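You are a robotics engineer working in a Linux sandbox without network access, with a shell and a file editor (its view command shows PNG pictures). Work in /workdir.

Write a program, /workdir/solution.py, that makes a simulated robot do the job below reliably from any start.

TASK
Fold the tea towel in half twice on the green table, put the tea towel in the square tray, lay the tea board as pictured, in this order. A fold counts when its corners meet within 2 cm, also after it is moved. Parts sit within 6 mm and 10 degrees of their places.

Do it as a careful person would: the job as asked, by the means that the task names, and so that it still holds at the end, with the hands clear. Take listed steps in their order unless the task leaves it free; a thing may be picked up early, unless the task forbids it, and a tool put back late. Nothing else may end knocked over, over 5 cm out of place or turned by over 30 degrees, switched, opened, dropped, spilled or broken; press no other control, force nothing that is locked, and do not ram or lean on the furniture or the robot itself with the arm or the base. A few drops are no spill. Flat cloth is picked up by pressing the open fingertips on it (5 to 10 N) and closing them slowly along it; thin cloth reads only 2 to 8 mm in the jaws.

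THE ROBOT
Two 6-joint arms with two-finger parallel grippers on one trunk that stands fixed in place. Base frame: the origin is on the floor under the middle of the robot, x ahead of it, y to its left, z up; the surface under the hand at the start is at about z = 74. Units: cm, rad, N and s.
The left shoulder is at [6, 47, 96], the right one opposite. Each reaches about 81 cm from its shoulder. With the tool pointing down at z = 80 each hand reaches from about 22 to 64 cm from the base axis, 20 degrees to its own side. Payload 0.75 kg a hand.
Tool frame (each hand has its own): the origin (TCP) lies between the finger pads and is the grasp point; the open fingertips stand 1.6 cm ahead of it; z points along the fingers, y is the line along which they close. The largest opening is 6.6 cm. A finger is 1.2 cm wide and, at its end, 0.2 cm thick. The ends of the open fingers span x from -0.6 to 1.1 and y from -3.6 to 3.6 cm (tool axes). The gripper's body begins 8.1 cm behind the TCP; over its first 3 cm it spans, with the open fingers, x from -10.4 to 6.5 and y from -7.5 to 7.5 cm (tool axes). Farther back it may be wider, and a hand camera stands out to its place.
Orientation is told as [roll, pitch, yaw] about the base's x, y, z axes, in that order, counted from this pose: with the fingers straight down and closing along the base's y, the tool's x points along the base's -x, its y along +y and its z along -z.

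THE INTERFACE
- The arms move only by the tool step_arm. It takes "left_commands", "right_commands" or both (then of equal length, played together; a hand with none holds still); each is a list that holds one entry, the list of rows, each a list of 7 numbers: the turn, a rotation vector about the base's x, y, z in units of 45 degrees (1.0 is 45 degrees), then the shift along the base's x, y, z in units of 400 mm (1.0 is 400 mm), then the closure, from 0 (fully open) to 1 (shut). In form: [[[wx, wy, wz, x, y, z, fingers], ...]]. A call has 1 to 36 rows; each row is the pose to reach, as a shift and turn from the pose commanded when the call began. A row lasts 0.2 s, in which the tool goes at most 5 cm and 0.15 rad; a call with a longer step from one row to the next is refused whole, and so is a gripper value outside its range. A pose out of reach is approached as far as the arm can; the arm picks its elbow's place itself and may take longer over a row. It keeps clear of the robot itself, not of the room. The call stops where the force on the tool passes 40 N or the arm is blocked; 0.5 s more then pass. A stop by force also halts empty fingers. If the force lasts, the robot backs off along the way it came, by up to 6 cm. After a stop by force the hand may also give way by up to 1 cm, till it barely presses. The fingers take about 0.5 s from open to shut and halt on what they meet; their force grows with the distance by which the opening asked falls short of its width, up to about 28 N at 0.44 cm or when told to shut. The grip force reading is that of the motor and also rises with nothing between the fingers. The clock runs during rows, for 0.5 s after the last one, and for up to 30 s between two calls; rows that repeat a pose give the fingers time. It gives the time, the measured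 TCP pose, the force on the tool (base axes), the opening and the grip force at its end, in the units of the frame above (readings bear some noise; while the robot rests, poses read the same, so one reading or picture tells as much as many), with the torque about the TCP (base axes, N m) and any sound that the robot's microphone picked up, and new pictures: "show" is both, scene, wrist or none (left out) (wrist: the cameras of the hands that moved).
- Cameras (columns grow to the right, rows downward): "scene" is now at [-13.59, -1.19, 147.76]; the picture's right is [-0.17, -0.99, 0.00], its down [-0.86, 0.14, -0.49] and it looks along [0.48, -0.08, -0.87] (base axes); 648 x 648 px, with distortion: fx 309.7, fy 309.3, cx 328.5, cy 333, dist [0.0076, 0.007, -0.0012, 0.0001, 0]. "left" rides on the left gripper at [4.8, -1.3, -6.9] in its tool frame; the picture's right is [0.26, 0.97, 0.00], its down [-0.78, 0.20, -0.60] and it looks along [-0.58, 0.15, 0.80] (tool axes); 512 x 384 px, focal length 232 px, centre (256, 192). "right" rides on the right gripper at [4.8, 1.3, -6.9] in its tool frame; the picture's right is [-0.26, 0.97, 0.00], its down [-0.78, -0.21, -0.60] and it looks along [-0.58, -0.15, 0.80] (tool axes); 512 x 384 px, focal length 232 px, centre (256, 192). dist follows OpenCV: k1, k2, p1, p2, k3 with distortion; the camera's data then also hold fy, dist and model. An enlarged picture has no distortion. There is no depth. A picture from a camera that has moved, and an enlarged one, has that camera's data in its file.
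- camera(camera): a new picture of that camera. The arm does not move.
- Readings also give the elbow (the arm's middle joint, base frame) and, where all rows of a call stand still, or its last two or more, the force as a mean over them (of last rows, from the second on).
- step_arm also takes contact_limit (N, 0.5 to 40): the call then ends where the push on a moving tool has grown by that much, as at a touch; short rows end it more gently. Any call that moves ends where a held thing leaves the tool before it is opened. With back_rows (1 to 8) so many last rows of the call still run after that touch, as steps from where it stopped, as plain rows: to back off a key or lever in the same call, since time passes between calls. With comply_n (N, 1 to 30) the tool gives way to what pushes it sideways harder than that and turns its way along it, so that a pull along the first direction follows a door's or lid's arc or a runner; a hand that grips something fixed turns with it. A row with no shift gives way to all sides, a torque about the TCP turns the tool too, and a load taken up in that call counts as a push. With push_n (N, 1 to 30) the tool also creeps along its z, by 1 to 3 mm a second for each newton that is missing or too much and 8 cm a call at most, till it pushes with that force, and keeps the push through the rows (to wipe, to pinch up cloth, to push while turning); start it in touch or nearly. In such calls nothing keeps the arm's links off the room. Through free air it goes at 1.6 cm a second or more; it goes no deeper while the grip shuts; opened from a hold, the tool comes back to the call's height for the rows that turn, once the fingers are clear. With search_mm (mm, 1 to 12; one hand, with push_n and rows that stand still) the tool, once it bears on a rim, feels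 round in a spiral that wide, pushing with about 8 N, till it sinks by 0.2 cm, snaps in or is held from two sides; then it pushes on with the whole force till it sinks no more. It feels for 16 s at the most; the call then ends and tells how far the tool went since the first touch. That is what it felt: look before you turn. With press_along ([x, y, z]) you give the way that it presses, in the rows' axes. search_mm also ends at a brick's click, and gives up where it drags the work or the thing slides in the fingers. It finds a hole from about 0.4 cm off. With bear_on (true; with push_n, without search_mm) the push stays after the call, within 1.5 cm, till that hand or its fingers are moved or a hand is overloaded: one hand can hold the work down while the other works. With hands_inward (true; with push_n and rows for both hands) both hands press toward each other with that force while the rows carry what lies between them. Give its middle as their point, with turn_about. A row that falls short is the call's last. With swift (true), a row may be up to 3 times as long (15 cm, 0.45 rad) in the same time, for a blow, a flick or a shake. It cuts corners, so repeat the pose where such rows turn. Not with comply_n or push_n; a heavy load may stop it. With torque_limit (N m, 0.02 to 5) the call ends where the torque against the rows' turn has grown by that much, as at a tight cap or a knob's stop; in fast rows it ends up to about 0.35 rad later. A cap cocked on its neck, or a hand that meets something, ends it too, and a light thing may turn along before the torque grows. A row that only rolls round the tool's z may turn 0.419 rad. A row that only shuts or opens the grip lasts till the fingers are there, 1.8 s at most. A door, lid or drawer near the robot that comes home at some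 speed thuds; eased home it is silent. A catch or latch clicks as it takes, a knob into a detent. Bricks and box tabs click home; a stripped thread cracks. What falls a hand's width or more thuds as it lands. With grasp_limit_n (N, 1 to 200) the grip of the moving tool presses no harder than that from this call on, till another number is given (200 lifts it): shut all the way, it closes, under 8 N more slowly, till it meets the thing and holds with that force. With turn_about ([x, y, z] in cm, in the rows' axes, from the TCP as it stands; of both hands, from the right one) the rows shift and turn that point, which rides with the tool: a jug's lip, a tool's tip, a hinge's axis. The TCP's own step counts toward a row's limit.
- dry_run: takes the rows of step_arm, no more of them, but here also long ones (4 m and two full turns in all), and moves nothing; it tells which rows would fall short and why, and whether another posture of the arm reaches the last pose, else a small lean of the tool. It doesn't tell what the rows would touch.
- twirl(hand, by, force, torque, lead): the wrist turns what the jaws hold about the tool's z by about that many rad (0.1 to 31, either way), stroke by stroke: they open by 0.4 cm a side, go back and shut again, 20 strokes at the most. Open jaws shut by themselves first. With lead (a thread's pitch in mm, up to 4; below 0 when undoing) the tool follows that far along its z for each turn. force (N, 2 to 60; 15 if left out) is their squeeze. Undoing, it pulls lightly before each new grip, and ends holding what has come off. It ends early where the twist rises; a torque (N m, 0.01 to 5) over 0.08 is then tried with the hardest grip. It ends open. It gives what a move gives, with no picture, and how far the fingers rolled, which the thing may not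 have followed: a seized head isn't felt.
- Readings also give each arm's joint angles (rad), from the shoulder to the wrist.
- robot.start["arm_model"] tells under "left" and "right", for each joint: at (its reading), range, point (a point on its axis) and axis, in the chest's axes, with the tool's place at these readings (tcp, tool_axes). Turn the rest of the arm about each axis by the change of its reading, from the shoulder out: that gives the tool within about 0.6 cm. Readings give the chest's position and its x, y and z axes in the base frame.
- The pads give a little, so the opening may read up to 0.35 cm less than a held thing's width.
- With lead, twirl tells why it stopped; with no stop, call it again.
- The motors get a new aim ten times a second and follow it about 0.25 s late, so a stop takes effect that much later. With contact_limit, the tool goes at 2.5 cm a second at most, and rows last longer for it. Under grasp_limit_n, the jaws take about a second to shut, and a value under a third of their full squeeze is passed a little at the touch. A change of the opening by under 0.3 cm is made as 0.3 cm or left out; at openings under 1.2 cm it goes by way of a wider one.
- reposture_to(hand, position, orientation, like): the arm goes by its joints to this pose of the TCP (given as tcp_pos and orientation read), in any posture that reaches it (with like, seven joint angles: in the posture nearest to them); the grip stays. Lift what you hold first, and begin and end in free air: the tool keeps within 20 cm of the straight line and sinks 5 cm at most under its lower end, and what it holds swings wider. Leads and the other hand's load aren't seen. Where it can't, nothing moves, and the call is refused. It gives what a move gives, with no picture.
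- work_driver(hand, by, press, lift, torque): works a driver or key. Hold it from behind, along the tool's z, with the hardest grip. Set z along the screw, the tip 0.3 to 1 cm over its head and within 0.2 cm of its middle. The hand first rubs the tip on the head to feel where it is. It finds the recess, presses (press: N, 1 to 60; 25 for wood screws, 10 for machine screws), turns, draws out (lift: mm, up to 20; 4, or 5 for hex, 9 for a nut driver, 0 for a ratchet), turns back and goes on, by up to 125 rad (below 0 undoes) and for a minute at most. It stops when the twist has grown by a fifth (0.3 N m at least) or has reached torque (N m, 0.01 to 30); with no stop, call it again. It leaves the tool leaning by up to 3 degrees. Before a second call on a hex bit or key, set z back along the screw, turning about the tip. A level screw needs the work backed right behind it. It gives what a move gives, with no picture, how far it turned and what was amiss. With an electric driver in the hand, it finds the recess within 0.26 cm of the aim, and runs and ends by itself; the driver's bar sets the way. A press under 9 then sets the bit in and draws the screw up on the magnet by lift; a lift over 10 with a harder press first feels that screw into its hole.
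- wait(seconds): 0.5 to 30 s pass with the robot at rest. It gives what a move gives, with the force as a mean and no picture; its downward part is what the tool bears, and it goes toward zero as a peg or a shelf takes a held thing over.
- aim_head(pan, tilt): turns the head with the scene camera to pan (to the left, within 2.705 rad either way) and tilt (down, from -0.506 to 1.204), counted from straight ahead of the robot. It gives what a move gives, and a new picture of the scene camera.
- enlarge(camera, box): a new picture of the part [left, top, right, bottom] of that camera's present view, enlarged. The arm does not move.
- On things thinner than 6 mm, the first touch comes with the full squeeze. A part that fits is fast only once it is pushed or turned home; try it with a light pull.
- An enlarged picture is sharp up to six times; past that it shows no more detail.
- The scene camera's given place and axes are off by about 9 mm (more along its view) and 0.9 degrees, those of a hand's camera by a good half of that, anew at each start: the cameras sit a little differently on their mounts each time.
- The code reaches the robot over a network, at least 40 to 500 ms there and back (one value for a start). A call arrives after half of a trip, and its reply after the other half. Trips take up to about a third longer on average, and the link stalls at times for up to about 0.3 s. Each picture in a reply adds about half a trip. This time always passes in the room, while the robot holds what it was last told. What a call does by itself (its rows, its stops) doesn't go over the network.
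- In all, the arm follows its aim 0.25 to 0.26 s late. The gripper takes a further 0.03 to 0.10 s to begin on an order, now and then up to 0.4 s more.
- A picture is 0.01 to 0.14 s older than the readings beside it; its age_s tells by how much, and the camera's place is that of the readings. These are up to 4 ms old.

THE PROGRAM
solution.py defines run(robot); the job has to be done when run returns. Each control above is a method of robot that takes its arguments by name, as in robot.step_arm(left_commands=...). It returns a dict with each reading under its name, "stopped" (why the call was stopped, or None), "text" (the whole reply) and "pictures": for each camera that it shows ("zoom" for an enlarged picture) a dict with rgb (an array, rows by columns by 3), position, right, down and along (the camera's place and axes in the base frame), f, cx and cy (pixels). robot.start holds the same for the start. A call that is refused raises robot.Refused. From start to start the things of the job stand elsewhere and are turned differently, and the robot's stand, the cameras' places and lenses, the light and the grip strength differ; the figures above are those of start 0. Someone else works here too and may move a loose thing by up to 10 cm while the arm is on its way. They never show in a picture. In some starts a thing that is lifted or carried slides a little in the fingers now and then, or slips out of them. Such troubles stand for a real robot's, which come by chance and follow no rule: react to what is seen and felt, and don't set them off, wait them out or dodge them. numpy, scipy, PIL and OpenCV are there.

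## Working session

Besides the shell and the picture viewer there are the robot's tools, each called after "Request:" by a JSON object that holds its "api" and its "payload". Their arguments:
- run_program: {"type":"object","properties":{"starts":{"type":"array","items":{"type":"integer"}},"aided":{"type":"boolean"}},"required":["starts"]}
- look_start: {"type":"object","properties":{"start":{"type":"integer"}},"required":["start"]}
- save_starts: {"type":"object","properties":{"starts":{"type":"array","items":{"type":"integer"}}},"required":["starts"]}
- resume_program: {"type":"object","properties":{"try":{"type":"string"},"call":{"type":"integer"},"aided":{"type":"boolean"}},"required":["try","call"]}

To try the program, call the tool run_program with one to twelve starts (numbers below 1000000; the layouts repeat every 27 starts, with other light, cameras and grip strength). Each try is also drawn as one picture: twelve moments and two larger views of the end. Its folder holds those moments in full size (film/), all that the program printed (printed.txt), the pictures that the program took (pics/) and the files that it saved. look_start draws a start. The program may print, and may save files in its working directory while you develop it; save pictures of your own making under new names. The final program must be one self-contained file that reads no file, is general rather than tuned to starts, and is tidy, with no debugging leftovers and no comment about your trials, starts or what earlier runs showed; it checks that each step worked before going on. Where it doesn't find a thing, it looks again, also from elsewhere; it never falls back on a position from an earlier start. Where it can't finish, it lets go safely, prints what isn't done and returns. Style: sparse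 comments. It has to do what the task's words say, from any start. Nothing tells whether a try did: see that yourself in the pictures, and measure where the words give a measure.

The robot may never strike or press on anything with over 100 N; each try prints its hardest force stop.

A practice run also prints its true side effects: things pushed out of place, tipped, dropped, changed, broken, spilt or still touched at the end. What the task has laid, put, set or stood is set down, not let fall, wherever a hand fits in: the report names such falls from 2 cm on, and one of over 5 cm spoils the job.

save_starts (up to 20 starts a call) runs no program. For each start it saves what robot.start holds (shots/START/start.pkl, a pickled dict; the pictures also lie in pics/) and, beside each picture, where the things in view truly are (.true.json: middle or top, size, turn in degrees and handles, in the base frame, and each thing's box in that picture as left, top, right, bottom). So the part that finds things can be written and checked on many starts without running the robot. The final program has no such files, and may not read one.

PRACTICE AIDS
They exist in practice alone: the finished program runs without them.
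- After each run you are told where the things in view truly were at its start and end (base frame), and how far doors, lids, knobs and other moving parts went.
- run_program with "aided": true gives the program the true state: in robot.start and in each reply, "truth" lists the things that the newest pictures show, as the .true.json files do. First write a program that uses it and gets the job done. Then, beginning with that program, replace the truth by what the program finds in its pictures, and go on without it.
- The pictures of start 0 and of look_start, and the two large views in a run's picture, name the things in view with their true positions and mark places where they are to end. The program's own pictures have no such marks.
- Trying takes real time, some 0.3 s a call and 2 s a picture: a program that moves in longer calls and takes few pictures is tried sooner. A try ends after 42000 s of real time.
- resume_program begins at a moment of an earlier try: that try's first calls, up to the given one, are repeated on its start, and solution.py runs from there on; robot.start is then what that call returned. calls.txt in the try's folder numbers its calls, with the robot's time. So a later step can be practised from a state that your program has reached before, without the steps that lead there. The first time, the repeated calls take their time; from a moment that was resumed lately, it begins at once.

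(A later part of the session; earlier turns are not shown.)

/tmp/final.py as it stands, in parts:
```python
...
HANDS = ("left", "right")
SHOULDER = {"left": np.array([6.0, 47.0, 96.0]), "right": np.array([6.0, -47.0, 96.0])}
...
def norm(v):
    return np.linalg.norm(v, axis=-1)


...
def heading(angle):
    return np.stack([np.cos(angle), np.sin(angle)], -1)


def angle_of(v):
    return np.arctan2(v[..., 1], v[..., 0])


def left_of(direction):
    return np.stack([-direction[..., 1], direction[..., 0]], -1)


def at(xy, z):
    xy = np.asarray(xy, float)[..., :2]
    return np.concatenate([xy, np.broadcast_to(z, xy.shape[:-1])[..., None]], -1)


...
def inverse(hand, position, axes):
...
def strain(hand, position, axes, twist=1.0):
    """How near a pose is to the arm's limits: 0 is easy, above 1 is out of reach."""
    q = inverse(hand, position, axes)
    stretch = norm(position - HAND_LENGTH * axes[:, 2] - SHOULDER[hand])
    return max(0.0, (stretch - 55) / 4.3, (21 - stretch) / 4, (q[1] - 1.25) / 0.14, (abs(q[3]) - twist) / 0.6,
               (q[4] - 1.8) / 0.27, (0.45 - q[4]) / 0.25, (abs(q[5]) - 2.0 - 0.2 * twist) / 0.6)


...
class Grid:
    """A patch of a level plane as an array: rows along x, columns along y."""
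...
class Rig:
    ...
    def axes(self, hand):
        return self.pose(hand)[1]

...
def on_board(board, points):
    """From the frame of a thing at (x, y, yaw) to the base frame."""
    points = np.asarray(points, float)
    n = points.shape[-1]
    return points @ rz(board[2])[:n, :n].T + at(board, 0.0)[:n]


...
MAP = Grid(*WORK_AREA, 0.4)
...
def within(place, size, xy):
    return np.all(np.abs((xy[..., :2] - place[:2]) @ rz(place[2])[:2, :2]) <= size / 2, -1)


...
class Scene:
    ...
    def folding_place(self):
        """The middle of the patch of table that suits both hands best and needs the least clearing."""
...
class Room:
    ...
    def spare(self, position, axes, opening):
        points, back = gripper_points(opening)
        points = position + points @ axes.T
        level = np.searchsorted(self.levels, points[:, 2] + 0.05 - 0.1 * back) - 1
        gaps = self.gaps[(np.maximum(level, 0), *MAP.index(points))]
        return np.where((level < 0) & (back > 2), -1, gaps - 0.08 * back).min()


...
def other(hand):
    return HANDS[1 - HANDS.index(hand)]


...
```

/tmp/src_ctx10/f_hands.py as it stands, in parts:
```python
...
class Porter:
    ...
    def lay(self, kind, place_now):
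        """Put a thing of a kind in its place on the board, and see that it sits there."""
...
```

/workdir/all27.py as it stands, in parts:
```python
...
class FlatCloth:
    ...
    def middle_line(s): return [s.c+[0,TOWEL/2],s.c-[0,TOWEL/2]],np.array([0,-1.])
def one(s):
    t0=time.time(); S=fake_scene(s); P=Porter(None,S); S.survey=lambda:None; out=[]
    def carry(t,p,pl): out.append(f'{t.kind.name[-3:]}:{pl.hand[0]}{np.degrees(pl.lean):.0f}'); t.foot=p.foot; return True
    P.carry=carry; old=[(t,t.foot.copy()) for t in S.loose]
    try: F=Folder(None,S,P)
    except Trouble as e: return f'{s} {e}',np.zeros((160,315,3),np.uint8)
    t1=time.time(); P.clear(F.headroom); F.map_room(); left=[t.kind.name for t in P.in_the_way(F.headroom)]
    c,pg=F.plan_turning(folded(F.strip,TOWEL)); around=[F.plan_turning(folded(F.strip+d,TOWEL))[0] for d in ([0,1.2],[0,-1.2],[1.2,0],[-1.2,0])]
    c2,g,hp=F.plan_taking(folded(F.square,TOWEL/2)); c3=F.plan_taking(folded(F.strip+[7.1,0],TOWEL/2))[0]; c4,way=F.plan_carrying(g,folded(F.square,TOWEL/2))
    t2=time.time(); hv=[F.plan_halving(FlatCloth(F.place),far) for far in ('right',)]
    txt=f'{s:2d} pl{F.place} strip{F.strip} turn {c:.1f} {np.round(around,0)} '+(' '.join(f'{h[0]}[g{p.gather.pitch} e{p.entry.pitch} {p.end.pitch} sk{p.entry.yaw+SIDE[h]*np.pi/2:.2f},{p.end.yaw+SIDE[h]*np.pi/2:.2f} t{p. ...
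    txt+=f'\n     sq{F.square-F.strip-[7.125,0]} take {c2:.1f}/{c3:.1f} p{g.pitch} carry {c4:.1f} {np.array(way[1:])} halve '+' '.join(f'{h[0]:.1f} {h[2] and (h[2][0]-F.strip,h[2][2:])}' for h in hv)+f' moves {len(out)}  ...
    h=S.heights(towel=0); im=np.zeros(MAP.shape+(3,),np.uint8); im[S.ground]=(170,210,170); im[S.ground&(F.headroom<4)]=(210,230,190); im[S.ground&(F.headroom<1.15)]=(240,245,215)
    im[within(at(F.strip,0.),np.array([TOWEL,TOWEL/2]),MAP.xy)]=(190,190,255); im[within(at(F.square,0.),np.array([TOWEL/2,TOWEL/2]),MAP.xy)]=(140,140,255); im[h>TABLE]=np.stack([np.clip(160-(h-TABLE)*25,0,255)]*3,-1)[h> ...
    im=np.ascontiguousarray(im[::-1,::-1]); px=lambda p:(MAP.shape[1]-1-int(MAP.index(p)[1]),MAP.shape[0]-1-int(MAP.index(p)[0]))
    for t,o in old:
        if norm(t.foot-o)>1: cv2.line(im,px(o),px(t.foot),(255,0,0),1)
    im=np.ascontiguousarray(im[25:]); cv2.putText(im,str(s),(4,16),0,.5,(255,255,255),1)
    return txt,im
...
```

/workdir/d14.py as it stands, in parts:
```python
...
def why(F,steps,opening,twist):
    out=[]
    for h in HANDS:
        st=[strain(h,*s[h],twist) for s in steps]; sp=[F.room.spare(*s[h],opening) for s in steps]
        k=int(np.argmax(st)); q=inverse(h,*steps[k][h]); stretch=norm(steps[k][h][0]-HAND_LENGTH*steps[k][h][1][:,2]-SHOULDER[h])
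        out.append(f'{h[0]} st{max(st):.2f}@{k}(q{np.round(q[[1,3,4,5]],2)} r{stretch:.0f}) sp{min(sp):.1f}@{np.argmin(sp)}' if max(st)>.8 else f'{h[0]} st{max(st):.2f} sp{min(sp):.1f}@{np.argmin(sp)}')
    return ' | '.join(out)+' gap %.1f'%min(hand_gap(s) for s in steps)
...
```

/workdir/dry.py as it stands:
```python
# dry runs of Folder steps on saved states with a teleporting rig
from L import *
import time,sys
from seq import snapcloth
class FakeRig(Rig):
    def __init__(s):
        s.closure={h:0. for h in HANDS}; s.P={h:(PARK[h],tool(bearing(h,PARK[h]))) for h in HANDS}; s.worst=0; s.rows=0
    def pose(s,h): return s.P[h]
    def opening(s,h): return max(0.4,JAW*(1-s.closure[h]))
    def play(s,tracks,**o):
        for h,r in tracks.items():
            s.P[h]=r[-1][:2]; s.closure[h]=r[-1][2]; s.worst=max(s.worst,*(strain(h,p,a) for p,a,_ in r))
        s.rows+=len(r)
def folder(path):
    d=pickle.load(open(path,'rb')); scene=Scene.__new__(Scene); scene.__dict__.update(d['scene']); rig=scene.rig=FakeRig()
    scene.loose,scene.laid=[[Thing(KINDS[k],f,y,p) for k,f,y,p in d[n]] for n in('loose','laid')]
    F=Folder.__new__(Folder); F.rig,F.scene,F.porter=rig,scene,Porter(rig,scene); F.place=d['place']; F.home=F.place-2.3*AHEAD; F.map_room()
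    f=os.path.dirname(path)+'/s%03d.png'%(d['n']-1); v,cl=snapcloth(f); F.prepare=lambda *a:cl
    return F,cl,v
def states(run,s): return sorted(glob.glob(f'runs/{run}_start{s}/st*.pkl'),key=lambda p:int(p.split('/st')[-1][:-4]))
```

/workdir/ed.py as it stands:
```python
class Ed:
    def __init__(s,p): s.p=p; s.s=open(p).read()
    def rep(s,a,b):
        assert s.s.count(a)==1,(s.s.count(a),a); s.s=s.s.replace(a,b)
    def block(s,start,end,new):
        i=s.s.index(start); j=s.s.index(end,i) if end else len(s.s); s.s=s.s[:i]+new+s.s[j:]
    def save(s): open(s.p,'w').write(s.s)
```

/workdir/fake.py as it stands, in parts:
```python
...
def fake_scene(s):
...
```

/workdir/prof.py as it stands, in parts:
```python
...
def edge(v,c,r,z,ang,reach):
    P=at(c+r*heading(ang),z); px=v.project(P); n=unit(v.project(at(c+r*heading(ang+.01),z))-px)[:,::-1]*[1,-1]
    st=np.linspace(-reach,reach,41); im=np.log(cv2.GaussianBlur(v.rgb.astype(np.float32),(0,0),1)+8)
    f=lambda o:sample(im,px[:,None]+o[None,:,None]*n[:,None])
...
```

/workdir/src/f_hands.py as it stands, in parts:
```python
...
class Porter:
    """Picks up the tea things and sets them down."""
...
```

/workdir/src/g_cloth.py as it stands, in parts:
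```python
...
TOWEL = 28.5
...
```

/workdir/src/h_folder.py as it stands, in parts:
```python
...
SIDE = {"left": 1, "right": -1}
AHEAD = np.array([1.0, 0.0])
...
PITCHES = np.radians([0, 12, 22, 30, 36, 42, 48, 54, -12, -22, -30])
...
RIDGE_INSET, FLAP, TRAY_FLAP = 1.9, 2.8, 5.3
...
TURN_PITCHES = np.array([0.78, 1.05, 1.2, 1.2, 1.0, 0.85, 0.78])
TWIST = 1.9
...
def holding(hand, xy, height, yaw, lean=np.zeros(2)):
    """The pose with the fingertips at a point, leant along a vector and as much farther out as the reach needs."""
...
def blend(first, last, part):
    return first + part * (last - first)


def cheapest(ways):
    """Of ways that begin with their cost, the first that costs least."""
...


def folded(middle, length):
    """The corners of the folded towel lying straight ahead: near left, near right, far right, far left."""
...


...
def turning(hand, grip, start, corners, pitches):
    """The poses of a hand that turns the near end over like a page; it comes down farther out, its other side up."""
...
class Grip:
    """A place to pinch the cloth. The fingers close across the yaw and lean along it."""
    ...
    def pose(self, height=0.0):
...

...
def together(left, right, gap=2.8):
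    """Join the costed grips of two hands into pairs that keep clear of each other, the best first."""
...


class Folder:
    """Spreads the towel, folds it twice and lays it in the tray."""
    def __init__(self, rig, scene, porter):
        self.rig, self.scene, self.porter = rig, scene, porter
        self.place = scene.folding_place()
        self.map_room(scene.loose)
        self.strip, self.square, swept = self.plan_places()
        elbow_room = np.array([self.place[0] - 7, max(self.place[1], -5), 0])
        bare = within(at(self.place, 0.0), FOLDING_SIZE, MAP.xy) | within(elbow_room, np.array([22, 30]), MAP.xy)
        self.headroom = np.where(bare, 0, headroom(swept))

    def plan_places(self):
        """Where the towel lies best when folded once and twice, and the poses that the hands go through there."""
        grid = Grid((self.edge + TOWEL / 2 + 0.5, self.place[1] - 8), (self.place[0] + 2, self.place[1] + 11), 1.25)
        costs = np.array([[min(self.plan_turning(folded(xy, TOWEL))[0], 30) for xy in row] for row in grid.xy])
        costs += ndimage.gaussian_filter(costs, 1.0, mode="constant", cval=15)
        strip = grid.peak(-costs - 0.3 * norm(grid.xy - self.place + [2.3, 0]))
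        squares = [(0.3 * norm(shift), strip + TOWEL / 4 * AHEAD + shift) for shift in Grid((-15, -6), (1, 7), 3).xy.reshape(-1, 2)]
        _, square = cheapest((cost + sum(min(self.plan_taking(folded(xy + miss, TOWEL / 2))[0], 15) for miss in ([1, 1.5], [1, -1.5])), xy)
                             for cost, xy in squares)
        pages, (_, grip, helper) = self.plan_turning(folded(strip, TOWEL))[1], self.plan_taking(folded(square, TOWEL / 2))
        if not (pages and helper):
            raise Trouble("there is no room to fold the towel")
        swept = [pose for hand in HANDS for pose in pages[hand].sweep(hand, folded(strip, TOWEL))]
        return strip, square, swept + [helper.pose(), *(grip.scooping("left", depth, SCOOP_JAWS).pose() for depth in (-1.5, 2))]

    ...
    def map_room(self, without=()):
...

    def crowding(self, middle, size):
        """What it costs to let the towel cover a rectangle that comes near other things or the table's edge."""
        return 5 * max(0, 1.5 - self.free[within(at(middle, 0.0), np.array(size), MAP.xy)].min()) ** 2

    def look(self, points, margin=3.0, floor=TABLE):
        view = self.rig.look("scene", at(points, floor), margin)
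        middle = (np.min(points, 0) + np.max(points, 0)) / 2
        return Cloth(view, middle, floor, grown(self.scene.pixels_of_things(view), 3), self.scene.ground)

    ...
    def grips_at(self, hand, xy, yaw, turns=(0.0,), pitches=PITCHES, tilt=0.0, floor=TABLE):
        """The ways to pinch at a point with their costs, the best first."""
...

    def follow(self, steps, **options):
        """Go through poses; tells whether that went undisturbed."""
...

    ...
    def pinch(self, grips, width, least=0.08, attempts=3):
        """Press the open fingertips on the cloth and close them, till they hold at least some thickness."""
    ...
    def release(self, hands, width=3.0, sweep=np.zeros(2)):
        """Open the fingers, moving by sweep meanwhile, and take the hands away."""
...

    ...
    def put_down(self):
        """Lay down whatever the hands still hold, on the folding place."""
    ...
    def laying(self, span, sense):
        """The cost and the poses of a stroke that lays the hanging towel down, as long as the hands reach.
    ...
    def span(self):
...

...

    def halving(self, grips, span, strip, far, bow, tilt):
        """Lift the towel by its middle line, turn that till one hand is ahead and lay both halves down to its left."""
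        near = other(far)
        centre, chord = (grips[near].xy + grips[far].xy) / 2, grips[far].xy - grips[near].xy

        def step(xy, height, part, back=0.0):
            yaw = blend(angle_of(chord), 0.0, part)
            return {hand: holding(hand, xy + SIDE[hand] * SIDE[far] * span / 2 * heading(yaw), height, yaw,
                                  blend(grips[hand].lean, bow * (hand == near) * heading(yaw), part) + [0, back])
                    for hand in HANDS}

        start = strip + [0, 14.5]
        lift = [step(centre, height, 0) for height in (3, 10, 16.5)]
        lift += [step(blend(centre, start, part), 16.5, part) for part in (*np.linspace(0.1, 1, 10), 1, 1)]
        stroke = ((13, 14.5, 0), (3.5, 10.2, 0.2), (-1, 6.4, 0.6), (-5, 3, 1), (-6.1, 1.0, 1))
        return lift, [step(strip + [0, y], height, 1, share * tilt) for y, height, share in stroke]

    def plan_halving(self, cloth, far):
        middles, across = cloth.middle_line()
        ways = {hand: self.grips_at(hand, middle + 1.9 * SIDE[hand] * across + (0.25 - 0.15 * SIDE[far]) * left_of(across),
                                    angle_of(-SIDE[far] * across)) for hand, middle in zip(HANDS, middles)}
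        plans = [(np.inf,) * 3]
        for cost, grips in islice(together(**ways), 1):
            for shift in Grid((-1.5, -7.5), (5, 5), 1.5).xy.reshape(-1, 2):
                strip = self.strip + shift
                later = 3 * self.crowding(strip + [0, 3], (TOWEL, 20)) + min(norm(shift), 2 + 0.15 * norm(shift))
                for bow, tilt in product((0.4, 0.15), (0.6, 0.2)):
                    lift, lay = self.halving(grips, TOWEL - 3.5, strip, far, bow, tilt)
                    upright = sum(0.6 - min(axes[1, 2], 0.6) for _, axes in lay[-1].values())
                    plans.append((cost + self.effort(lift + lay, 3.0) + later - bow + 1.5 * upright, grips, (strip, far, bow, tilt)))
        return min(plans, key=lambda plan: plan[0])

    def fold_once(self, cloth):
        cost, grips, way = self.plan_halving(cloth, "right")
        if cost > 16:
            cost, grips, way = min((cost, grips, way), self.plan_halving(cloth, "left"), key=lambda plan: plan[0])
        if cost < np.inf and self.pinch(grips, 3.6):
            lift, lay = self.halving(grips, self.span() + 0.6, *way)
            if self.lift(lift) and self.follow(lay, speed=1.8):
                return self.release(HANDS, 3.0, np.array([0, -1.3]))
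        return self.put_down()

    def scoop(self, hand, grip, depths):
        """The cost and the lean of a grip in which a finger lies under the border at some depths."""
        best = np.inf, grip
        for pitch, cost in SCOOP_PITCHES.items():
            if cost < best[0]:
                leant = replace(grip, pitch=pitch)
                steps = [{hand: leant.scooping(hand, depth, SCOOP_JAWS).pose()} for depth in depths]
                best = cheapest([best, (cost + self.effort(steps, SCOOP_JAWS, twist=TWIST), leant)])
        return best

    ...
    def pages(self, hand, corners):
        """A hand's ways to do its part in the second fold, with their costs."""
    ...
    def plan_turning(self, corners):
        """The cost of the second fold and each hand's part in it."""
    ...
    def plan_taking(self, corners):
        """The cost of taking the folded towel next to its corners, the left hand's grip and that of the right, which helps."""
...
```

View /workdir/pics/a.png

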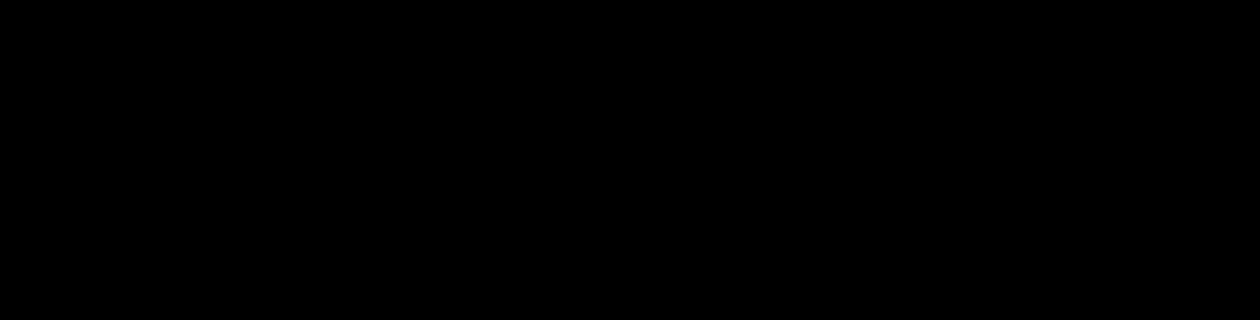

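```bash
cd /workdir && grep -E "halving|@ stage|zone|scene" runs/078_start45/log.txt | cut -c1-260; cat > d16.py <<'E'
from all27 import *
from d14 import why
for s in (5,18,23,24):
    S=fake_scene(s); F=Folder(None,S,Porter(None,S)); cloth=FlatCloth(F.place); print(s,F.place,F.strip,S.tray,S.board)
    for far in ('right','left'):
        middles, across = cloth.middle_line()
        ways = {hand: F.grips_at(hand, middle + 1.9 * SIDE[hand] * across, angle_of(-SIDE[far] * across)) for hand, middle in zip(HANDS, middles)}
        print(' ',far,[len(w) for w in ways.values()])
        for cost, grips in islice(together(**ways), 1):
            for dy in (0,-3,-6):
                st=F.strip+[0,dy]; lift,lay=F.halving(grips,TOWEL-3.5,st,far,0.15,0.2)
                print('    ',st,'crowd %.1f'%F.crowding(st+[0,3],(TOWEL,20)),why(F,lift+lay,3.0,1.0),'up',[round(a[1,2],2) for _,a in lay[-1].values()])
E
python3 d16.py
```

```text
scene [ 41.72 -42.31   4.6 ] [58.11 12.73  1.37] [('pot', array([ 71.72, -44.08]), np.float64(1.0)), ('cup stand', array([31.24, 26.96]), np.float64(0.99)), ('cup stand', array([37.72, -2.76]), np.float64(0.96)), ('cup', array([40.64, 22.4 ]), np.float64(0.94)
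zone [ 42.8 -14.4]
   halving right 34.70640676612733 (array([42.5, -2.4]), 'right', 0.15, 0.6)
   halving left inf inf
   @ stage 0 A(27.2,2.5,z0.1) T(27.8,3.7,z0.2) U(55.7,1.6,z3.4) B(55.4,1.8,z3.1) [ 0.6 13.1 -1.1 15.9] 1.4 1.6 ev 0.66 corners [[27.2, 5.0], [28.6, -9.8], [55.9, -9.8], [57.3, 3.3]]
5 [ 43.6 -15.6] [ 40.4 -11.1] [59.4 11.7 -0.1] [ 42.8  -43.1   -1.61]
  right [5, 10]
     [ 40.4 -11.1] crowd 11.2 l st0.62 sp-0.5@19 | r st0.72 sp6.7@17 gap 2.4 up [np.float64(-0.39), np.float64(0.2)]
     [ 40.4 -14.1] crowd 0.0 l st0.70 sp-0.9@19 | r st0.66 sp6.7@17 gap 2.8 up [np.float64(-0.52), np.float64(0.2)]
     [ 40.4 -17.1] crowd 0.0 l st1.12@19(q[ 1.41  0.6   0.4  -1.79] r58) sp-0.9@18 | r st0.63 sp6.7@17 gap 4.0 up [np.float64(-0.65), np.float64(0.2)]
  left [3, 8]
     [ 40.4 -11.1] crowd 11.2 l st3.65@19(q[ 1.76  0.45  0.28 -1.33] r61) sp-1.0@18 | r st0.64 sp1.5@19 gap 3.0 up [np.float64(-0.67), np.float64(0.2)]
     [ 40.4 -14.1] crowd 0.0 l st3.59@19(q[ 1.75  0.42  0.28 -1.32] r64) sp-1.0@18 | r st0.82@19(q[0.53 0.06 0.24 0.81] r30) sp1.5@19 gap 2.9 up [np.float64(-0.69), np.float64(0.2)]
     [ 40.4 -17.1] crowd 0.0 l st3.54@19(q[ 1.75  0.39  0.29 -1.31] r66) sp-1.0@18 | r st0.98@19(q[0.49 0.16 0.2  0.64] r27) sp1.5@19 gap 2.5 up [np.float64(-0.7), np.float64(0.2)]
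18 [ 43.6 -14.4] [40.4  -8.65] [57.6  12.7  -0.21] [ 42.   -42.1   -1.68]
  right [3, 10]
     [40.4  -8.65] crowd 11.2 l st0.64 sp-0.5@19 | r st0.72 sp6.7@18 gap 2.5 up [np.float64(-0.3), np.float64(0.2)]
     [ 40.4  -11.65] crowd 0.4 l st0.64 sp-0.9@19 | r st0.67 sp6.7@17 gap 2.4 up [np.float64(-0.42), np.float64(0.2)]
     [ 40.4  -14.65] crowd 0.0 l st0.77 sp-0.9@19 | r st0.67 sp6.7@17 gap 3.0 up [np.float64(-0.54), np.float64(0.2)]
  left [2, 8]
     [40.4  -8.65] crowd 11.2 l st2.26@19(q[ 1.57  1.3   0.13 -2.17] r59) sp-1.0@19 | r st0.48 sp1.5@19 gap 2.6 up [np.float64(-0.66), np.float64(0.2)]
     [ 40.4  -11.65] crowd 0.4 l st3.64@19(q[ 1.76  0.45  0.28 -1.33] r62) sp-1.0@18 | r st0.68 sp1.5@19 gap 3.1 up [np.float64(-0.67), np.float64(0.2)]
     [ 40.4  -14.65] crowd 0.0 l st3.58@19(q[ 1.75  0.42  0.29 -1.32] r64) sp-1.0@18 | r st0.86@19(q[0.52 0.08 0.24 0.78] r29) sp1.5@19 gap 2.8 up [np.float64(-0.69), np.float64(0.2)]
23 [ 43.6 -20.8] [ 39.15 -10.05] [58.    5.    0.02] [ 42.7  -47.6   -1.61]
  right [0, 10]
  left [0, 8]
24 [ 44.  -15.2] [ 40.4 -10.7] [58.   12.2   0.03] [ 44.6  -42.     1.55]
  right [3, 10]
     [ 40.4 -10.7] crowd 11.2 l st0.62 sp-0.5@19 | r st0.69 sp6.7@18 gap 2.4 up [np.float64(-0.38), np.float64(0.2)]
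     [ 40.4 -13.7] crowd 0.0 l st0.67 sp-0.9@19 | r st0.67 sp6.7@17 gap 2.7 up [np.float64(-0.5), np.float64(0.2)]
     [ 40.4 -16.7] crowd 0.0 l st1.07@19(q[ 1.4   0.56  0.43 -1.75] r58) sp-0.9@18 | r st0.64 sp6.7@17 gap 3.8 up [np.float64(-0.63), np.float64(0.2)]
  left [2, 8]
     [ 40.4 -10.7] crowd 11.2 l st3.66@19(q[ 1.76  0.46  0.27 -1.33] r61) sp-1.0@18 | r st0.62 sp1.5@19 gap 3.1 up [np.float64(-0.67), np.float64(0.2)]
     [ 40.4 -13.7] crowd 0.0 l st3.60@19(q[ 1.75  0.42  0.28 -1.32] r63) sp-1.0@18 | r st0.80@19(q[0.53 0.05 0.25 0.82] r30) sp1.5@19 gap 2.9 up [np.float64(-0.68), np.float64(0.2)]
     [ 40.4 -16.7] crowd 0.0 l st3.55@19(q[ 1.75  0.4   0.29 -1.31] r66) sp-1.0@18 | r st0.96@19(q[0.49 0.15 0.21 0.66] r28) sp1.5@19 gap 2.5 up [np.float64(-0.7), np.float64(0.2)]
```

```bash
cd /workdir && cat > d16.py <<'E'
from all27 import *
S=fake_scene(23); F=Folder(None,S,Porter(None,S))
for x in (40,43.6):
  for tn in (0,0.2):
    for p in PITCHES[2:8]:
        g=Grip(np.array([x,-8.45]),-np.pi/2+tn,p); po=g.pose(); q=inverse('left',*po)
        print(x,tn,round(p,2),'st %.2f'%strain('left',*po),'sp %.1f'%F.room.spare(*po,4.0),q,'r %.1f'%norm(po[0]-20*po[1][:,2]-SHOULDER['left']))
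for s in (23,5,18,24,1,0):
    S=fake_scene(s); F=Folder(None,S,Porter(None,S))
    for sense in (1,-1):
        c,st=F.laying(18.,sense); print(s,sense,round(c,1),st and [np.round(st[k]['left'][0],1) for k in (0,-1)])
E
python3 d16.py
```

```text
40 0 0.38 st 0.86 sp 3.6 [-0.95  1.35  0.5  -0.26  0.99  0.73] r 58.7
40 0 0.52 st 0.36 sp 3.5 [-0.92  1.26  0.74 -0.45  0.77  0.91] r 56.5
40 0 0.63 st 0.02 sp 3.5 [-0.9   1.22  0.86 -0.64  0.65  1.11] r 55.1
40 0 0.73 st 0.00 sp 3.0 [-0.88  1.2   0.96 -0.9   0.57  1.36] r 53.8
40 0 0.84 st 0.32 sp 3.0 [-0.86  1.19  1.03 -1.19  0.55  1.65] r 52.7
40 0 0.94 st 0.80 sp -1.0 [-0.84  1.2   1.09 -1.48  0.57  1.94] r 51.9
40 0.2 0.38 st 0.69 sp 4.3 [-0.98  1.31  0.59 -0.19  0.9   0.49] r 58.0
40 0.2 0.52 st 0.11 sp 4.3 [-0.96  1.21  0.83 -0.34  0.65  0.64] r 55.5
40 0.2 0.63 st 0.00 sp 4.3 [-0.94  1.17  0.96 -0.54  0.49  0.84] r 53.8
40 0.2 0.73 st 0.27 sp 3.8 [-0.93  1.15  1.06 -0.87  0.38  1.18] r 52.3
40 0.2 0.84 st 0.58 sp 4.2 [-0.91  1.14  1.14 -1.35  0.34  1.65] r 51.0
40 0.2 0.94 st 1.34 sp -1.0 [-0.9   1.15  1.2  -1.8   0.39  2.11] r 50.0
43.6 0 0.38 st 2.47 sp 0.4 [-0.9   1.6   0.   -0.25  1.25  0.71] r 60.9
43.6 0 0.52 st 0.89 sp 0.1 [-0.88  1.37  0.49 -0.42  0.9   0.9 ] r 58.8
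43.6 0 0.63 st 0.55 sp -0.1 [-0.85  1.31  0.65 -0.59  0.76  1.07] r 57.4
43.6 0 0.73 st 0.27 sp -0.6 [-0.83  1.28  0.77 -0.81  0.67  1.28] r 56.1
43.6 0 0.84 st 0.14 sp -0.6 [-0.81  1.27  0.86 -1.06  0.62  1.53] r 55.1
43.6 0 0.94 st 0.54 sp -1.0 [-0.79  1.27  0.92 -1.32  0.62  1.79] r 54.3
43.6 0.2 0.38 st 1.54 sp 0.7 [-0.93  1.47  0.27 -0.19  1.07  0.51] r 60.1
43.6 0.2 0.52 st 0.61 sp 0.7 [-0.91  1.31  0.63 -0.33  0.76  0.66] r 57.6
43.6 0.2 0.63 st 0.23 sp 0.7 [-0.89  1.25  0.78 -0.51  0.59  0.83] r 56.0
43.6 0.2 0.73 st 0.00 sp 0.2 [-0.87  1.22  0.9  -0.78  0.47  1.1 ] r 54.5
43.6 0.2 0.84 st 0.26 sp 0.6 [-0.86  1.21  0.99 -1.16  0.41  1.48] r 53.3
43.6 0.2 0.94 st 0.95 sp -1.0 [-0.85  1.21  1.06 -1.57  0.42  1.9 ] r 52.3
23 1 5.2 [array([ 24.8, -11.5, 103.8]), array([ 48.4, -11.1,  77.8])]
23 -1 4.5 [array([ 56.7, -10.7, 103. ]), array([ 33.9, -11.6,  76.6])]
5 1 3.0 [array([ 26.6,  -6.5, 103.9]), array([51.4, -6.1, 77.4])]
5 -1 1.3 [array([ 59.7,  -5.6, 103.2]), array([35.5, -6.5, 76.6])]
18 1 2.5 [array([ 26.6,  -5.3, 103.9]), array([51.5, -4.9, 77. ])]
18 -1 1.3 [array([ 59.7,  -4.5, 103.2]), array([35.5, -5.3, 76.6])]
24 1 2.9 [array([ 25.5,  -6.1, 103.9]), array([50.4, -5.7, 77. ])]
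24 -1 1.4 [array([ 60.1,  -5.2, 103.2]), array([35.9, -6.1, 76.6])]
1 1 2.2 [array([ 27. ,  -3.7, 103.9]), array([51.9, -3.4, 76.5])]
1 -1 1.2 [array([ 60.1,  -2.9, 103.3]), array([35.9, -3.7, 76.6])]
0 1 1.8 [array([ 27. ,   4.7, 103.9]), array([52.2,  4.7, 76.6])]
0 -1 1.2 [array([ 60.3,   5.3, 103.6]), array([35.9,  4.7, 76.6])]
```

```bash
cd /workdir && cat > p.py <<'E'
from ed import Ed
e=Ed('src/h_folder.py')
e.block('''    def crowding(self, middle, size):''','''    def look(self, points''','''    def crowding(self, place, size):
        """What it costs to let the towel cover a rectangle that comes near other things or the table's edge."""
        return 8 * max(0, 1.5 - self.free[within(place, np.array(size), MAP.xy)].min()) ** 2

''')
e.block('''    def halving(self, grips''','''    def scoop(self, hand''','''    def halving(self, grips, span, strip, far, bow, tilt):
        """Lift the towel by its middle line, turn that till one hand is ahead and lay both halves down to its left."""
        near, left = other(far), left_of(heading(strip[2]))
        centre, chord = (grips[near].xy + grips[far].xy) / 2, grips[far].xy - grips[near].xy

        def step(xy, height, part, back=0.0):
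            yaw = blend(angle_of(chord), strip[2], part)
            return {hand: holding(hand, xy + SIDE[hand] * SIDE[far] * span / 2 * heading(yaw), height, yaw,
                                  blend(grips[hand].lean, bow * (hand == near) * heading(yaw), part) + back * left)
                    for hand in HANDS}

        lift = [step(centre, height, 0) for height in (3, 10, 16.5)]
        lift += [step(blend(centre, strip[:2] + 14.5 * left, part), 16.5, part) for part in (*np.linspace(0.1, 1, 10), 1, 1)]
        stroke = ((13, 14.5, 0), (3.5, 10.2, 0.2), (-1, 6.4, 0.6), (-5, 3, 1), (-6.1, 1.0, 1))
        return lift, [step(strip[:2] + y * left, height, 1, share * tilt) for y, height, share in stroke]

    def plan_halving(self, cloth, far):
        """The cost, the grips and the way of the first fold; the strip comes to lie at its place if there is room."""
        middles, across = cloth.middle_line()
        ways = {hand: self.grips_at(hand, middle + 1.9 * SIDE[hand] * across + (0.25 - 0.15 * SIDE[far]) * left_of(across),
                                    angle_of(-SIDE[far] * across), (0.0, -0.15, 0.15)) for hand, middle in zip(HANDS, middles)}
        strips = []
        for shift, slant in product(Grid((-1.5, -7.5), (5, 5), 1.5).xy.reshape(-1, 2), (0.0, -0.25, -0.5)):
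            strip, off = np.append(self.strip + shift, slant), norm(shift) - 10 * slant
            swept = np.append(on_board(strip, np.array([0, 3.0])), slant)
            strips.append((self.crowding(swept, (TOWEL, 20)) + min(off, 2 + 0.15 * off), strip))
        best = np.inf, None, None
        for cost, grips in islice(together(**ways), 1):
            for extra, strip in sorted(strips, key=lambda way: way[0]):
                for bow, tilt in product((0.4, 0.15, 0.0), (0.6, 0.2)) if cost + extra < best[0] else ():
                    lift, lay = self.halving(grips, TOWEL - 3.5, strip, far, bow, tilt)
                    upright = sum(0.6 - min(axes[:2, 2] @ left_of(heading(strip[2])), 0.6) for _, axes in lay[-1].values())
                    effort = self.effort(lift + lay, 3.0, 2.0) + 0.4 - bow + 1.5 * upright
                    best = cheapest([best, (cost + extra + effort, grips, (strip, far, bow, tilt))])
        return best

    def fold_once(self, cloth):
        """Fold the flat towel in half, or only slide it nearer if the hands cannot do that where it lies."""
        cost, grips, way = self.plan_halving(cloth, "right")
        if cost > 16:
            cost, grips, way = cheapest([(cost, grips, way), self.plan_halving(cloth, "left")])
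        if cost == np.inf:
            return self.shift(cloth.corners, np.array([max(self.edge + TOWEL / 2 + 1, self.place[0] - 4), self.place[1]]))
        if self.pinch(grips, 3.6):
            lift, lay = self.halving(grips, self.span() + 0.6, *way)
            if self.lift(lift) and self.follow(lay, speed=1.8):
                return self.release(HANDS, 3.0, -1.3 * left_of(heading(way[0][2])))
        return self.put_down()

''')
e.rep('''        self.strip, self.square, swept = self.plan_places()''','''        self.strip, self.square, swept = self.plan_places()''')
e.save()
E
python3 p.py; grep -n "def on_board" -A3 src/b_board.py; sed -i 's/(h\[2\]\[0\]-F.strip,h\[2\]\[2:\])/(h[2][0]-at(F.strip,0.),h[2][2:])/' all27.py; cat src/*.py > /tmp/final.py && python3 names.py /tmp/final.py; OMP_NUM_THREADS=1 timeout 570 python3 all27.py 0 1 5 17 18 22 23 24 25 26 4 7
```

```text
28:def on_board(board, points):
29-    """From the frame of a thing at (x, y, yaw) to the base frame."""
30-    points = np.asarray(points, float)
31-    n = points.shape[-1]
unused defs ['run']
unused globals ['run']
unknown attrs []
 0 pl[44.  -4.4] strip[40.4 -2.4] turn 0.6 [1. 2. 2. 1.] l[g0.73 e0.75 0.75 sk0.00,-0.04 t[1.2  0.78]] r[g0.73 e0.75 0.75 sk0.00,0.04 t[1.2  0.78]]
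     sq[-3. -3.] take 0.7/0.9 p0.7 carry 0.1 [-0.06  0.   18.  ] halve 4.0 (array([1.5, 0. , 0. ]), (0.15, 0.6)) moves 4  t4,4,4
 1 pl[ 44.  -12.8] strip[40.4  -7.05] turn 2.3 [2. 3. 3. 2.] l[g0.65 e0.7 0.75 sk0.00,-0.04 t[1.2  0.68]] r[g0.73 e0.75 0.75 sk0.00,0.04 t[1.2  0.78]]
     sq[-9.  0.] take 0.7/inf p0.7 carry 0.2 [ 0.06  0.   18.  ] halve 6.2 (array([ 3.  , -3.  , -0.25]), (0.15, 0.2)) moves 4  t5,4,3
 5 pl[ 43.6 -15.6] strip[ 40.4 -11.1] turn 2.0 [3. 4. 4. 3.] l[g0.73 e0.75 0.75 sk0.00,-0.04 t[1.2  0.78]] r[g0.73 e0.75 0.75 sk0.00,0.04 t[1.2  0.78]]
     sq[-6.  3.] take 0.7/inf p0.7 carry 0.5 [ 0.06  0.   18.  ] halve 6.2 (array([ 3.  , -1.5 , -0.25]), (0.15, 0.2)) moves 4  t5,4,3
17 pl[43.6 -6.4] strip[41.65 -1.9 ] turn 0.7 [1. 1. 2. 1.] l[g0.73 e0.75 0.75 sk0.00,-0.04 t[1.2  0.78]] r[g0.73 e0.75 0.75 sk0.00,0.04 t[1.2  0.78]]
     sq[-6.  0.] take 0.7/inf p0.7 carry 0.3 [ 0.06  0.   18.  ] halve 5.3 (array([ 4.5, -3. , -0.5]), (0.15, 0.6)) moves 5  t5,5,4
18 pl[ 43.6 -14.4] strip[40.4  -8.65] turn 2.6 [3. 3. 4. 2.] l[g0.73 e0.7 0.75 sk0.00,-0.04 t[1.2  0.68]] r[g0.73 e0.75 0.75 sk0.00,0.04 t[1.2  0.78]]
     sq[-9.  0.] take 0.7/inf p0.7 carry 0.4 [ 0.06  0.   18.  ] halve 6.2 (array([ 3.  , -1.5 , -0.25]), (0.15, 0.2)) moves 4  t5,4,3
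22 pl[ 44.  -11.2] strip[41.65 -5.45] turn 0.9 [1. 1. 2. 1.] l[g0.73 e0.75 0.75 sk0.00,-0.04 t[1.2  0.78]] r[g0.73 e0.75 0.75 sk0.00,0.04 t[1.2  0.78]]
     sq[-3.  0.] take 0.6/0.9 p0.75 carry 1.9 [ 1.26  0.   15.  ] halve 5.4 (array([ 4.5,  0. , -0.5]), (0.15, 0.6)) moves 3  t4,3,5
23 pl[ 43.6 -20.8] strip[ 39.15 -10.05] turn 3.7 [ 3. inf  5. inf] l[g0.73 e0.75 0.75 sk0.00,-0.04 t[1.2  0.88]] r[g0.73 e0.75 0.75 sk0.00,0.04 t[1.2  0.78]]
     sq[-6.  0.] take 0.7/inf p0.7 carry 1.0 [ 0.18 -0.3  18.  ] halve inf None moves 4  t4,4,0
24 pl[ 44.  -15.2] strip[ 40.4 -10.7] turn 3.8 [4. 4. 4. 3.] l[g0.73 e0.75 0.75 sk0.00,-0.20 t[1.2  0.58]] r[g0.73 e0.75 0.75 sk0.00,0.04 t[1.2  0.78]]
     sq[-6.  3.] take 0.7/inf p0.7 carry 0.3 [ 0.06  0.   18.  ] halve 6.5 (array([ 3.  , -3.  , -0.25]), (0.15, 0.2)) moves 6  t5,6,3
25 pl[44.  -6.4] strip[41.65 -8.15] turn 1.3 [2. 2. 2. 1.] l[g0.73 e0.75 0.75 sk0.00,-0.04 t[1.2  0.78]] r[g0.73 e0.75 0.75 sk0.00,0.04 t[1.2  0.78]]
     sq[-3.  0.] take 0.7/1.9 p0.75 carry 0.3 [-0.18  0.   18.  ] halve 4.9 (array([0., 0., 0.]), (0.15, 0.2)) moves 5  t4,4,7
26 pl[43.6  0. ] strip[41.65 -0.5 ] turn 0.6 [1. 1. 1. 1.] l[g0.73 e0.75 0.75 sk0.00,-0.04 t[1.2  0.78]] r[g0.73 e0.75 0.75 sk0.00,0.04 t[1.2  0.78]]
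     sq[0. 0.] take 1.0/1.0 p0.75 carry 0.1 [ 0.06  0.   18.  ] halve 2.8 (array([0., 0., 0.]), (0.15, 0.6)) moves 4  t3,4,2
 4 pl[44.   7.6] strip[40.2  4.6] turn 1.2 [2. 1. 1. 1.] l[g0.73 e0.75 0.75 sk0.00,-0.04 t[1.1  0.78]] r[g0.65 e0.75 0.75 sk0.00,0.04 t[1.2  0.78]]
     sq[-3. -3.] take 0.7/1.6 p0.75 carry 0.1 [ 0.3  0.  18. ] halve 6.0 (array([ 0., -3.,  0.]), (0.15, 0.2)) moves 5  t7,4,3
 7 pl[48.4 -0.4] strip[41.45 -0.9 ] turn 2.2 [2. 2. 2. 2.] l[g0.65 e0.7 0.75 sk0.00,-0.04 t[1.1  0.68]] r[g0.65 e0.75 0.75 sk0.00,0.04 t[1.2  0.68]]
     sq[0. 0.] take 1.2/1.2 p0.65 carry 0.2 [-0.18  0.   18.  ] halve 3.4 (array([0., 0., 0.]), (0.15, 0.2)) moves 4  t10,4,4
```

View /workdir/pics/a.png

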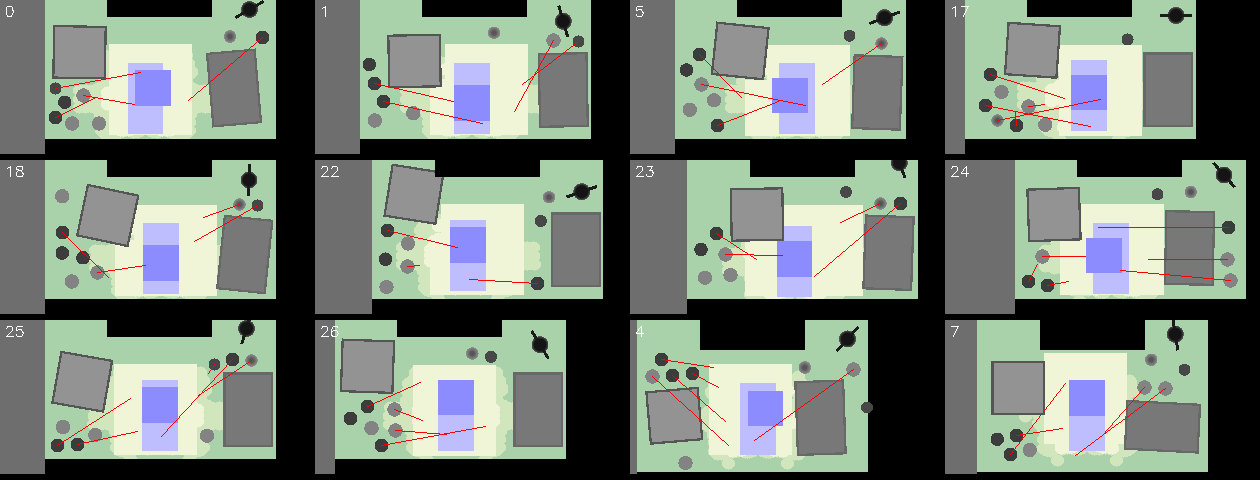

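```bash
cd /workdir && cat > p.py <<'E'
from ed import Ed
e=Ed('src/h_folder.py')
e.rep('''        costs = np.array([[min(self.plan_turning(folded(xy, TOWEL))[0], 30) for xy in row] for row in grid.xy])
        costs += ndimage.gaussian_filter(costs, 1.0, mode="constant", cval=15)''','''        costs = np.array([[min(self.plan_turning(folded(xy, TOWEL))[0] + self.crowding(at(xy, 0.0), (TOWEL - 1, TOWEL / 2 - 1)), 30)
                           for xy in row] for row in grid.xy])
        costs += ndimage.gaussian_filter(costs, 1.0, mode="constant", cval=15)''')
e.rep('''        squares = [(0.3 * norm(shift), strip + TOWEL / 4 * AHEAD + shift) for shift in Grid((-15, -6), (1, 7), 3).xy.reshape(-1, 2)]
        _, square = cheapest((cost + sum(min(self.plan_taking(folded(xy + miss, TOWEL / 2))[0], 15) for miss in ([1, 1.5], [1, -1.5])), xy)
                             for cost, xy in squares)''','''        squares = strip + TOWEL / 4 * AHEAD + Grid((-12, -6), (1, 7), 3).xy.reshape(-1, 2)
        square = min(squares, key=lambda xy: 0.3 * norm(xy - strip - TOWEL / 4 * AHEAD) + self.crowding(at(xy, 0.0), (TOWEL / 2,) * 2)
                     + sum(min(self.plan_taking(folded(xy + [1, miss], TOWEL / 2))[0], 15) for miss in (-1.5, 1.5)))''')
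e.save()
E
python3 p.py; cat > d16.py <<'E'
from all27 import *
from d14 import why
S=fake_scene(23); F=Folder(None,S,Porter(None,S)); print(F.strip,F.square)
for x in (39.2,40.4,41.6): print(x,[round(F.plan_turning(folded(np.array([x,y]),TOWEL))[0],1) for y in np.arange(-12,-19,-1.)])
for x in (40,42,43.6):
  for y in (-20.8,-22):
    cloth=FlatCloth(np.array([x,y])); r=F.plan_halving(cloth,'right'); print(x,y,r[0],r[2])
cloth=FlatCloth(np.array([40,-20.8])); far='right'
middles, across = cloth.middle_line()
ways = {hand: F.grips_at(hand, middle + 1.9 * SIDE[hand] * across, angle_of(-SIDE[far] * across)) for hand, middle in zip(HANDS, middles)}
for cost, grips in islice(together(**ways), 1):
    for st in ([42,-14,-.25],[42,-15,-.5],[44,-15,-.5],[42,-12,-.7]):
        st=np.array(st); lift,lay=F.halving(grips,TOWEL-3.5,st,far,0.15,0.2)
        print('    ',st,'crowd %.1f'%F.crowding(np.append(on_board(st,np.array([0,3.])),st[2]),(TOWEL,20)),why(F,lift+lay,3.0,1.0))
E
python3 d16.py
```

```text
[ 39.15 -10.05] [ 37.27 -10.05]
39.2 [inf, inf, inf, inf, inf, np.float64(6.9), inf]
40.4 [inf, inf, inf, inf, inf, inf, inf]
41.6 [inf, inf, inf, inf, inf, inf, inf]
40 -20.8 24.380131996950563 (array([43.65, -7.05, -0.25]), 'right', 0.0, 0.6)
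40 -22 24.47619149122011 (array([43.65, -7.05, -0.25]), 'right', 0.0, 0.6)
42 -20.8 24.57706291000651 (array([43.65, -7.05, -0.25]), 'right', 0.0, 0.6)
42 -22 24.70129389091393 (array([43.65, -7.05, -0.25]), 'right', 0.0, 0.6)
43.6 -20.8 inf None
43.6 -22 26.847930037259566 (array([43.65, -7.05, -0.25]), 'right', 0.0, 0.6)
     [ 42.   -14.    -0.25] crowd 18.0 l st0.67 sp-0.5@19 | r st0.67 sp5.5@17 gap 4.0
     [ 42.  -15.   -0.5] crowd 18.0 l st0.62 sp-0.5@19 | r st0.61 sp5.1@16 gap 5.1
     [ 44.  -15.   -0.5] crowd 18.0 l st0.66 sp1.1@19 | r st0.65 sp4.3@16 gap 4.9
     [ 42.  -12.   -0.7] crowd 18.0 l st0.59 sp-0.1@19 | r st0.63 sp5.5@12 gap 6.6
```

```bash
cd /workdir && cat > d16.py <<'E'
from all27 import *
S=fake_scene(23); F=Folder.__new__(Folder); F.scene=S; F.place=S.folding_place(); F.map_room(S.loose)
for y in (-14,-15.5):
  c=folded(np.array([39.2,y]),TOWEL); print(y,[len(F.pages(h,c)) for h in HANDS])
  end=c[0]+[FLAP,-RIDGE_INSET]
  for skew in (0.04,0.35,0.5):
    k,g=F.scoop('left',Grip(end,-np.pi/2-skew),[2.2]); print('  skew',skew,k)
    for ch in (-0.2,0,0.2):
        ps=turning('left',g,end,c,TURN_PITCHES+ch); print('     ',ch,' '.join('%.1f/%.1f'%(strain('left',*p,TWIST),F.room.spare(*p,1.0)) for p in ps), inverse('left',*ps[-1]), ps[-1][1][:,0])
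E
python3 d16.py
```

```text
-14 [0, 15]
  skew 0.04 0.17559445614957336
      -0.2 0.0/4.3 0.0/10.7 0.0/16.7 0.0/15.5 0.6/17.9 1.5/1.8 2.6/-0.4 [-0.78  1.61  0.   -0.43  1.12  2.94] [ 0.89 -0.37  0.27]
      0 0.2/4.3 0.0/5.9 0.0/7.9 0.0/6.7 0.1/5.5 0.7/0.7 1.5/-0.4 [-0.75  1.45  0.41 -0.75  0.82 -3.02] [ 0.88 -0.31  0.34]
      0.2 0.1/4.3 0.4/3.9 0.4/-1.0 0.2/-1.0 0.1/-0.9 0.7/-0.9 1.2/-1.0 [-0.71  1.42  0.61 -1.17  0.72 -2.6 ] [ 0.88 -0.24  0.41]
  skew 0.35 0.0
      -0.2 0.0/6.4 0.0/12.3 0.0/16.7 0.0/14.3 0.9/16.7 0.7/1.8 1.3/-0.4 [-0.83  1.43  0.36 -0.28  0.83  2.61] [ 0.96 -0.09  0.27]
      0 0.0/6.0 0.0/4.3 0.0/7.5 0.1/7.9 0.1/8.3 1.0/0.7 1.0/-0.4 [-0.81  1.3   0.72 -0.66  0.47  2.99] [ 0.94 -0.03  0.34]
      0.2 0.0/6.4 0.0/1.5 0.3/-1.0 0.5/-1.0 0.3/0.3 0.2/-0.5 0.4/-1.0 [-0.79  1.28  0.9  -1.49  0.35 -2.46] [0.91 0.04 0.41]
  skew 0.5 0.0
      -0.2 0.0/7.2 0.0/13.1 0.0/16.7 0.0/13.5 1.2/15.1 0.6/1.8 1.0/0.0 [-0.86  1.39  0.44 -0.17  0.74  2.38] [0.96 0.06 0.27]
      0 0.0/7.2 0.0/3.5 0.0/7.5 0.2/8.7 0.6/9.5 1.1/1.3 0.5/-0.6 [-0.85  1.27  0.78 -0.46  0.35  2.68] [0.93 0.11 0.34]
      0.2 0.0/7.6 0.0/0.3 0.3/-1.0 0.7/-1.0 0.7/1.9 0.7/-0.9 1.0/-1.0 [-0.84  1.25  0.96 -1.76  0.19 -2.3 ] [0.9  0.18 0.41]
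-15.5 [15, 15]
  skew 0.04 0.14995298331711326
      -0.2 0.0/4.3 0.0/10.7 0.0/16.7 0.0/15.5 0.7/17.9 2.5/3.4 2.6/1.2 [-0.8   1.61  0.   -0.42  1.12  2.92] [ 0.89 -0.37  0.27]
      0 0.2/4.3 0.0/5.9 0.0/7.9 0.0/6.7 0.3/5.5 1.2/0.7 2.3/-0.5 [-0.76  1.57  0.17 -0.67  0.9  -3.14] [ 0.88 -0.31  0.34]
      0.2 0.0/4.3 0.4/3.9 0.4/-1.0 0.2/-1.0 0.4/-0.9 1.0/-0.9 1.6/-1.0 [-0.73  1.47  0.49 -1.11  0.73 -2.7 ] [ 0.88 -0.24  0.41]
  skew 0.35 0.0
      -0.2 0.0/6.4 0.0/12.3 0.0/16.7 0.0/14.3 1.1/16.7 1.0/3.4 2.6/1.2 [-0.85  1.61  0.   -0.24  1.    2.53] [ 0.96 -0.09  0.27]
      0 0.0/6.0 0.0/4.3 0.0/7.5 0.0/7.9 0.2/8.3 1.2/0.7 0.9/-0.2 [-0.83  1.36  0.61 -0.58  0.51  2.89] [ 0.94 -0.03  0.34]
      0.2 0.0/6.4 0.0/1.5 0.3/-1.0 0.5/-1.0 0.2/0.3 0.3/-0.1 0.5/-1.0 [-0.81  1.32  0.81 -1.37  0.34 -2.6 ] [0.91 0.04 0.41]
  skew 0.5 0.0
      -0.2 0.0/7.2 0.0/13.1 0.0/16.7 0.0/13.5 1.1/15.1 0.8/3.4 1.8/1.2 [-0.88  1.5   0.21 -0.14  0.86  2.33] [0.96 0.06 0.27]
      0 0.0/7.2 0.0/3.5 0.0/7.5 0.2/8.7 0.6/9.5 0.9/2.3 0.5/-0.6 [-0.87  1.32  0.68 -0.38  0.4   2.58] [0.93 0.11 0.34]
      0.2 0.0/7.6 0.0/0.3 0.3/-1.0 0.7/-1.0 0.7/1.9 0.8/-0.9 1.1/-1.0 [-0.86  1.29  0.88 -1.54  0.18 -2.54] [0.9  0.18 0.41]
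```

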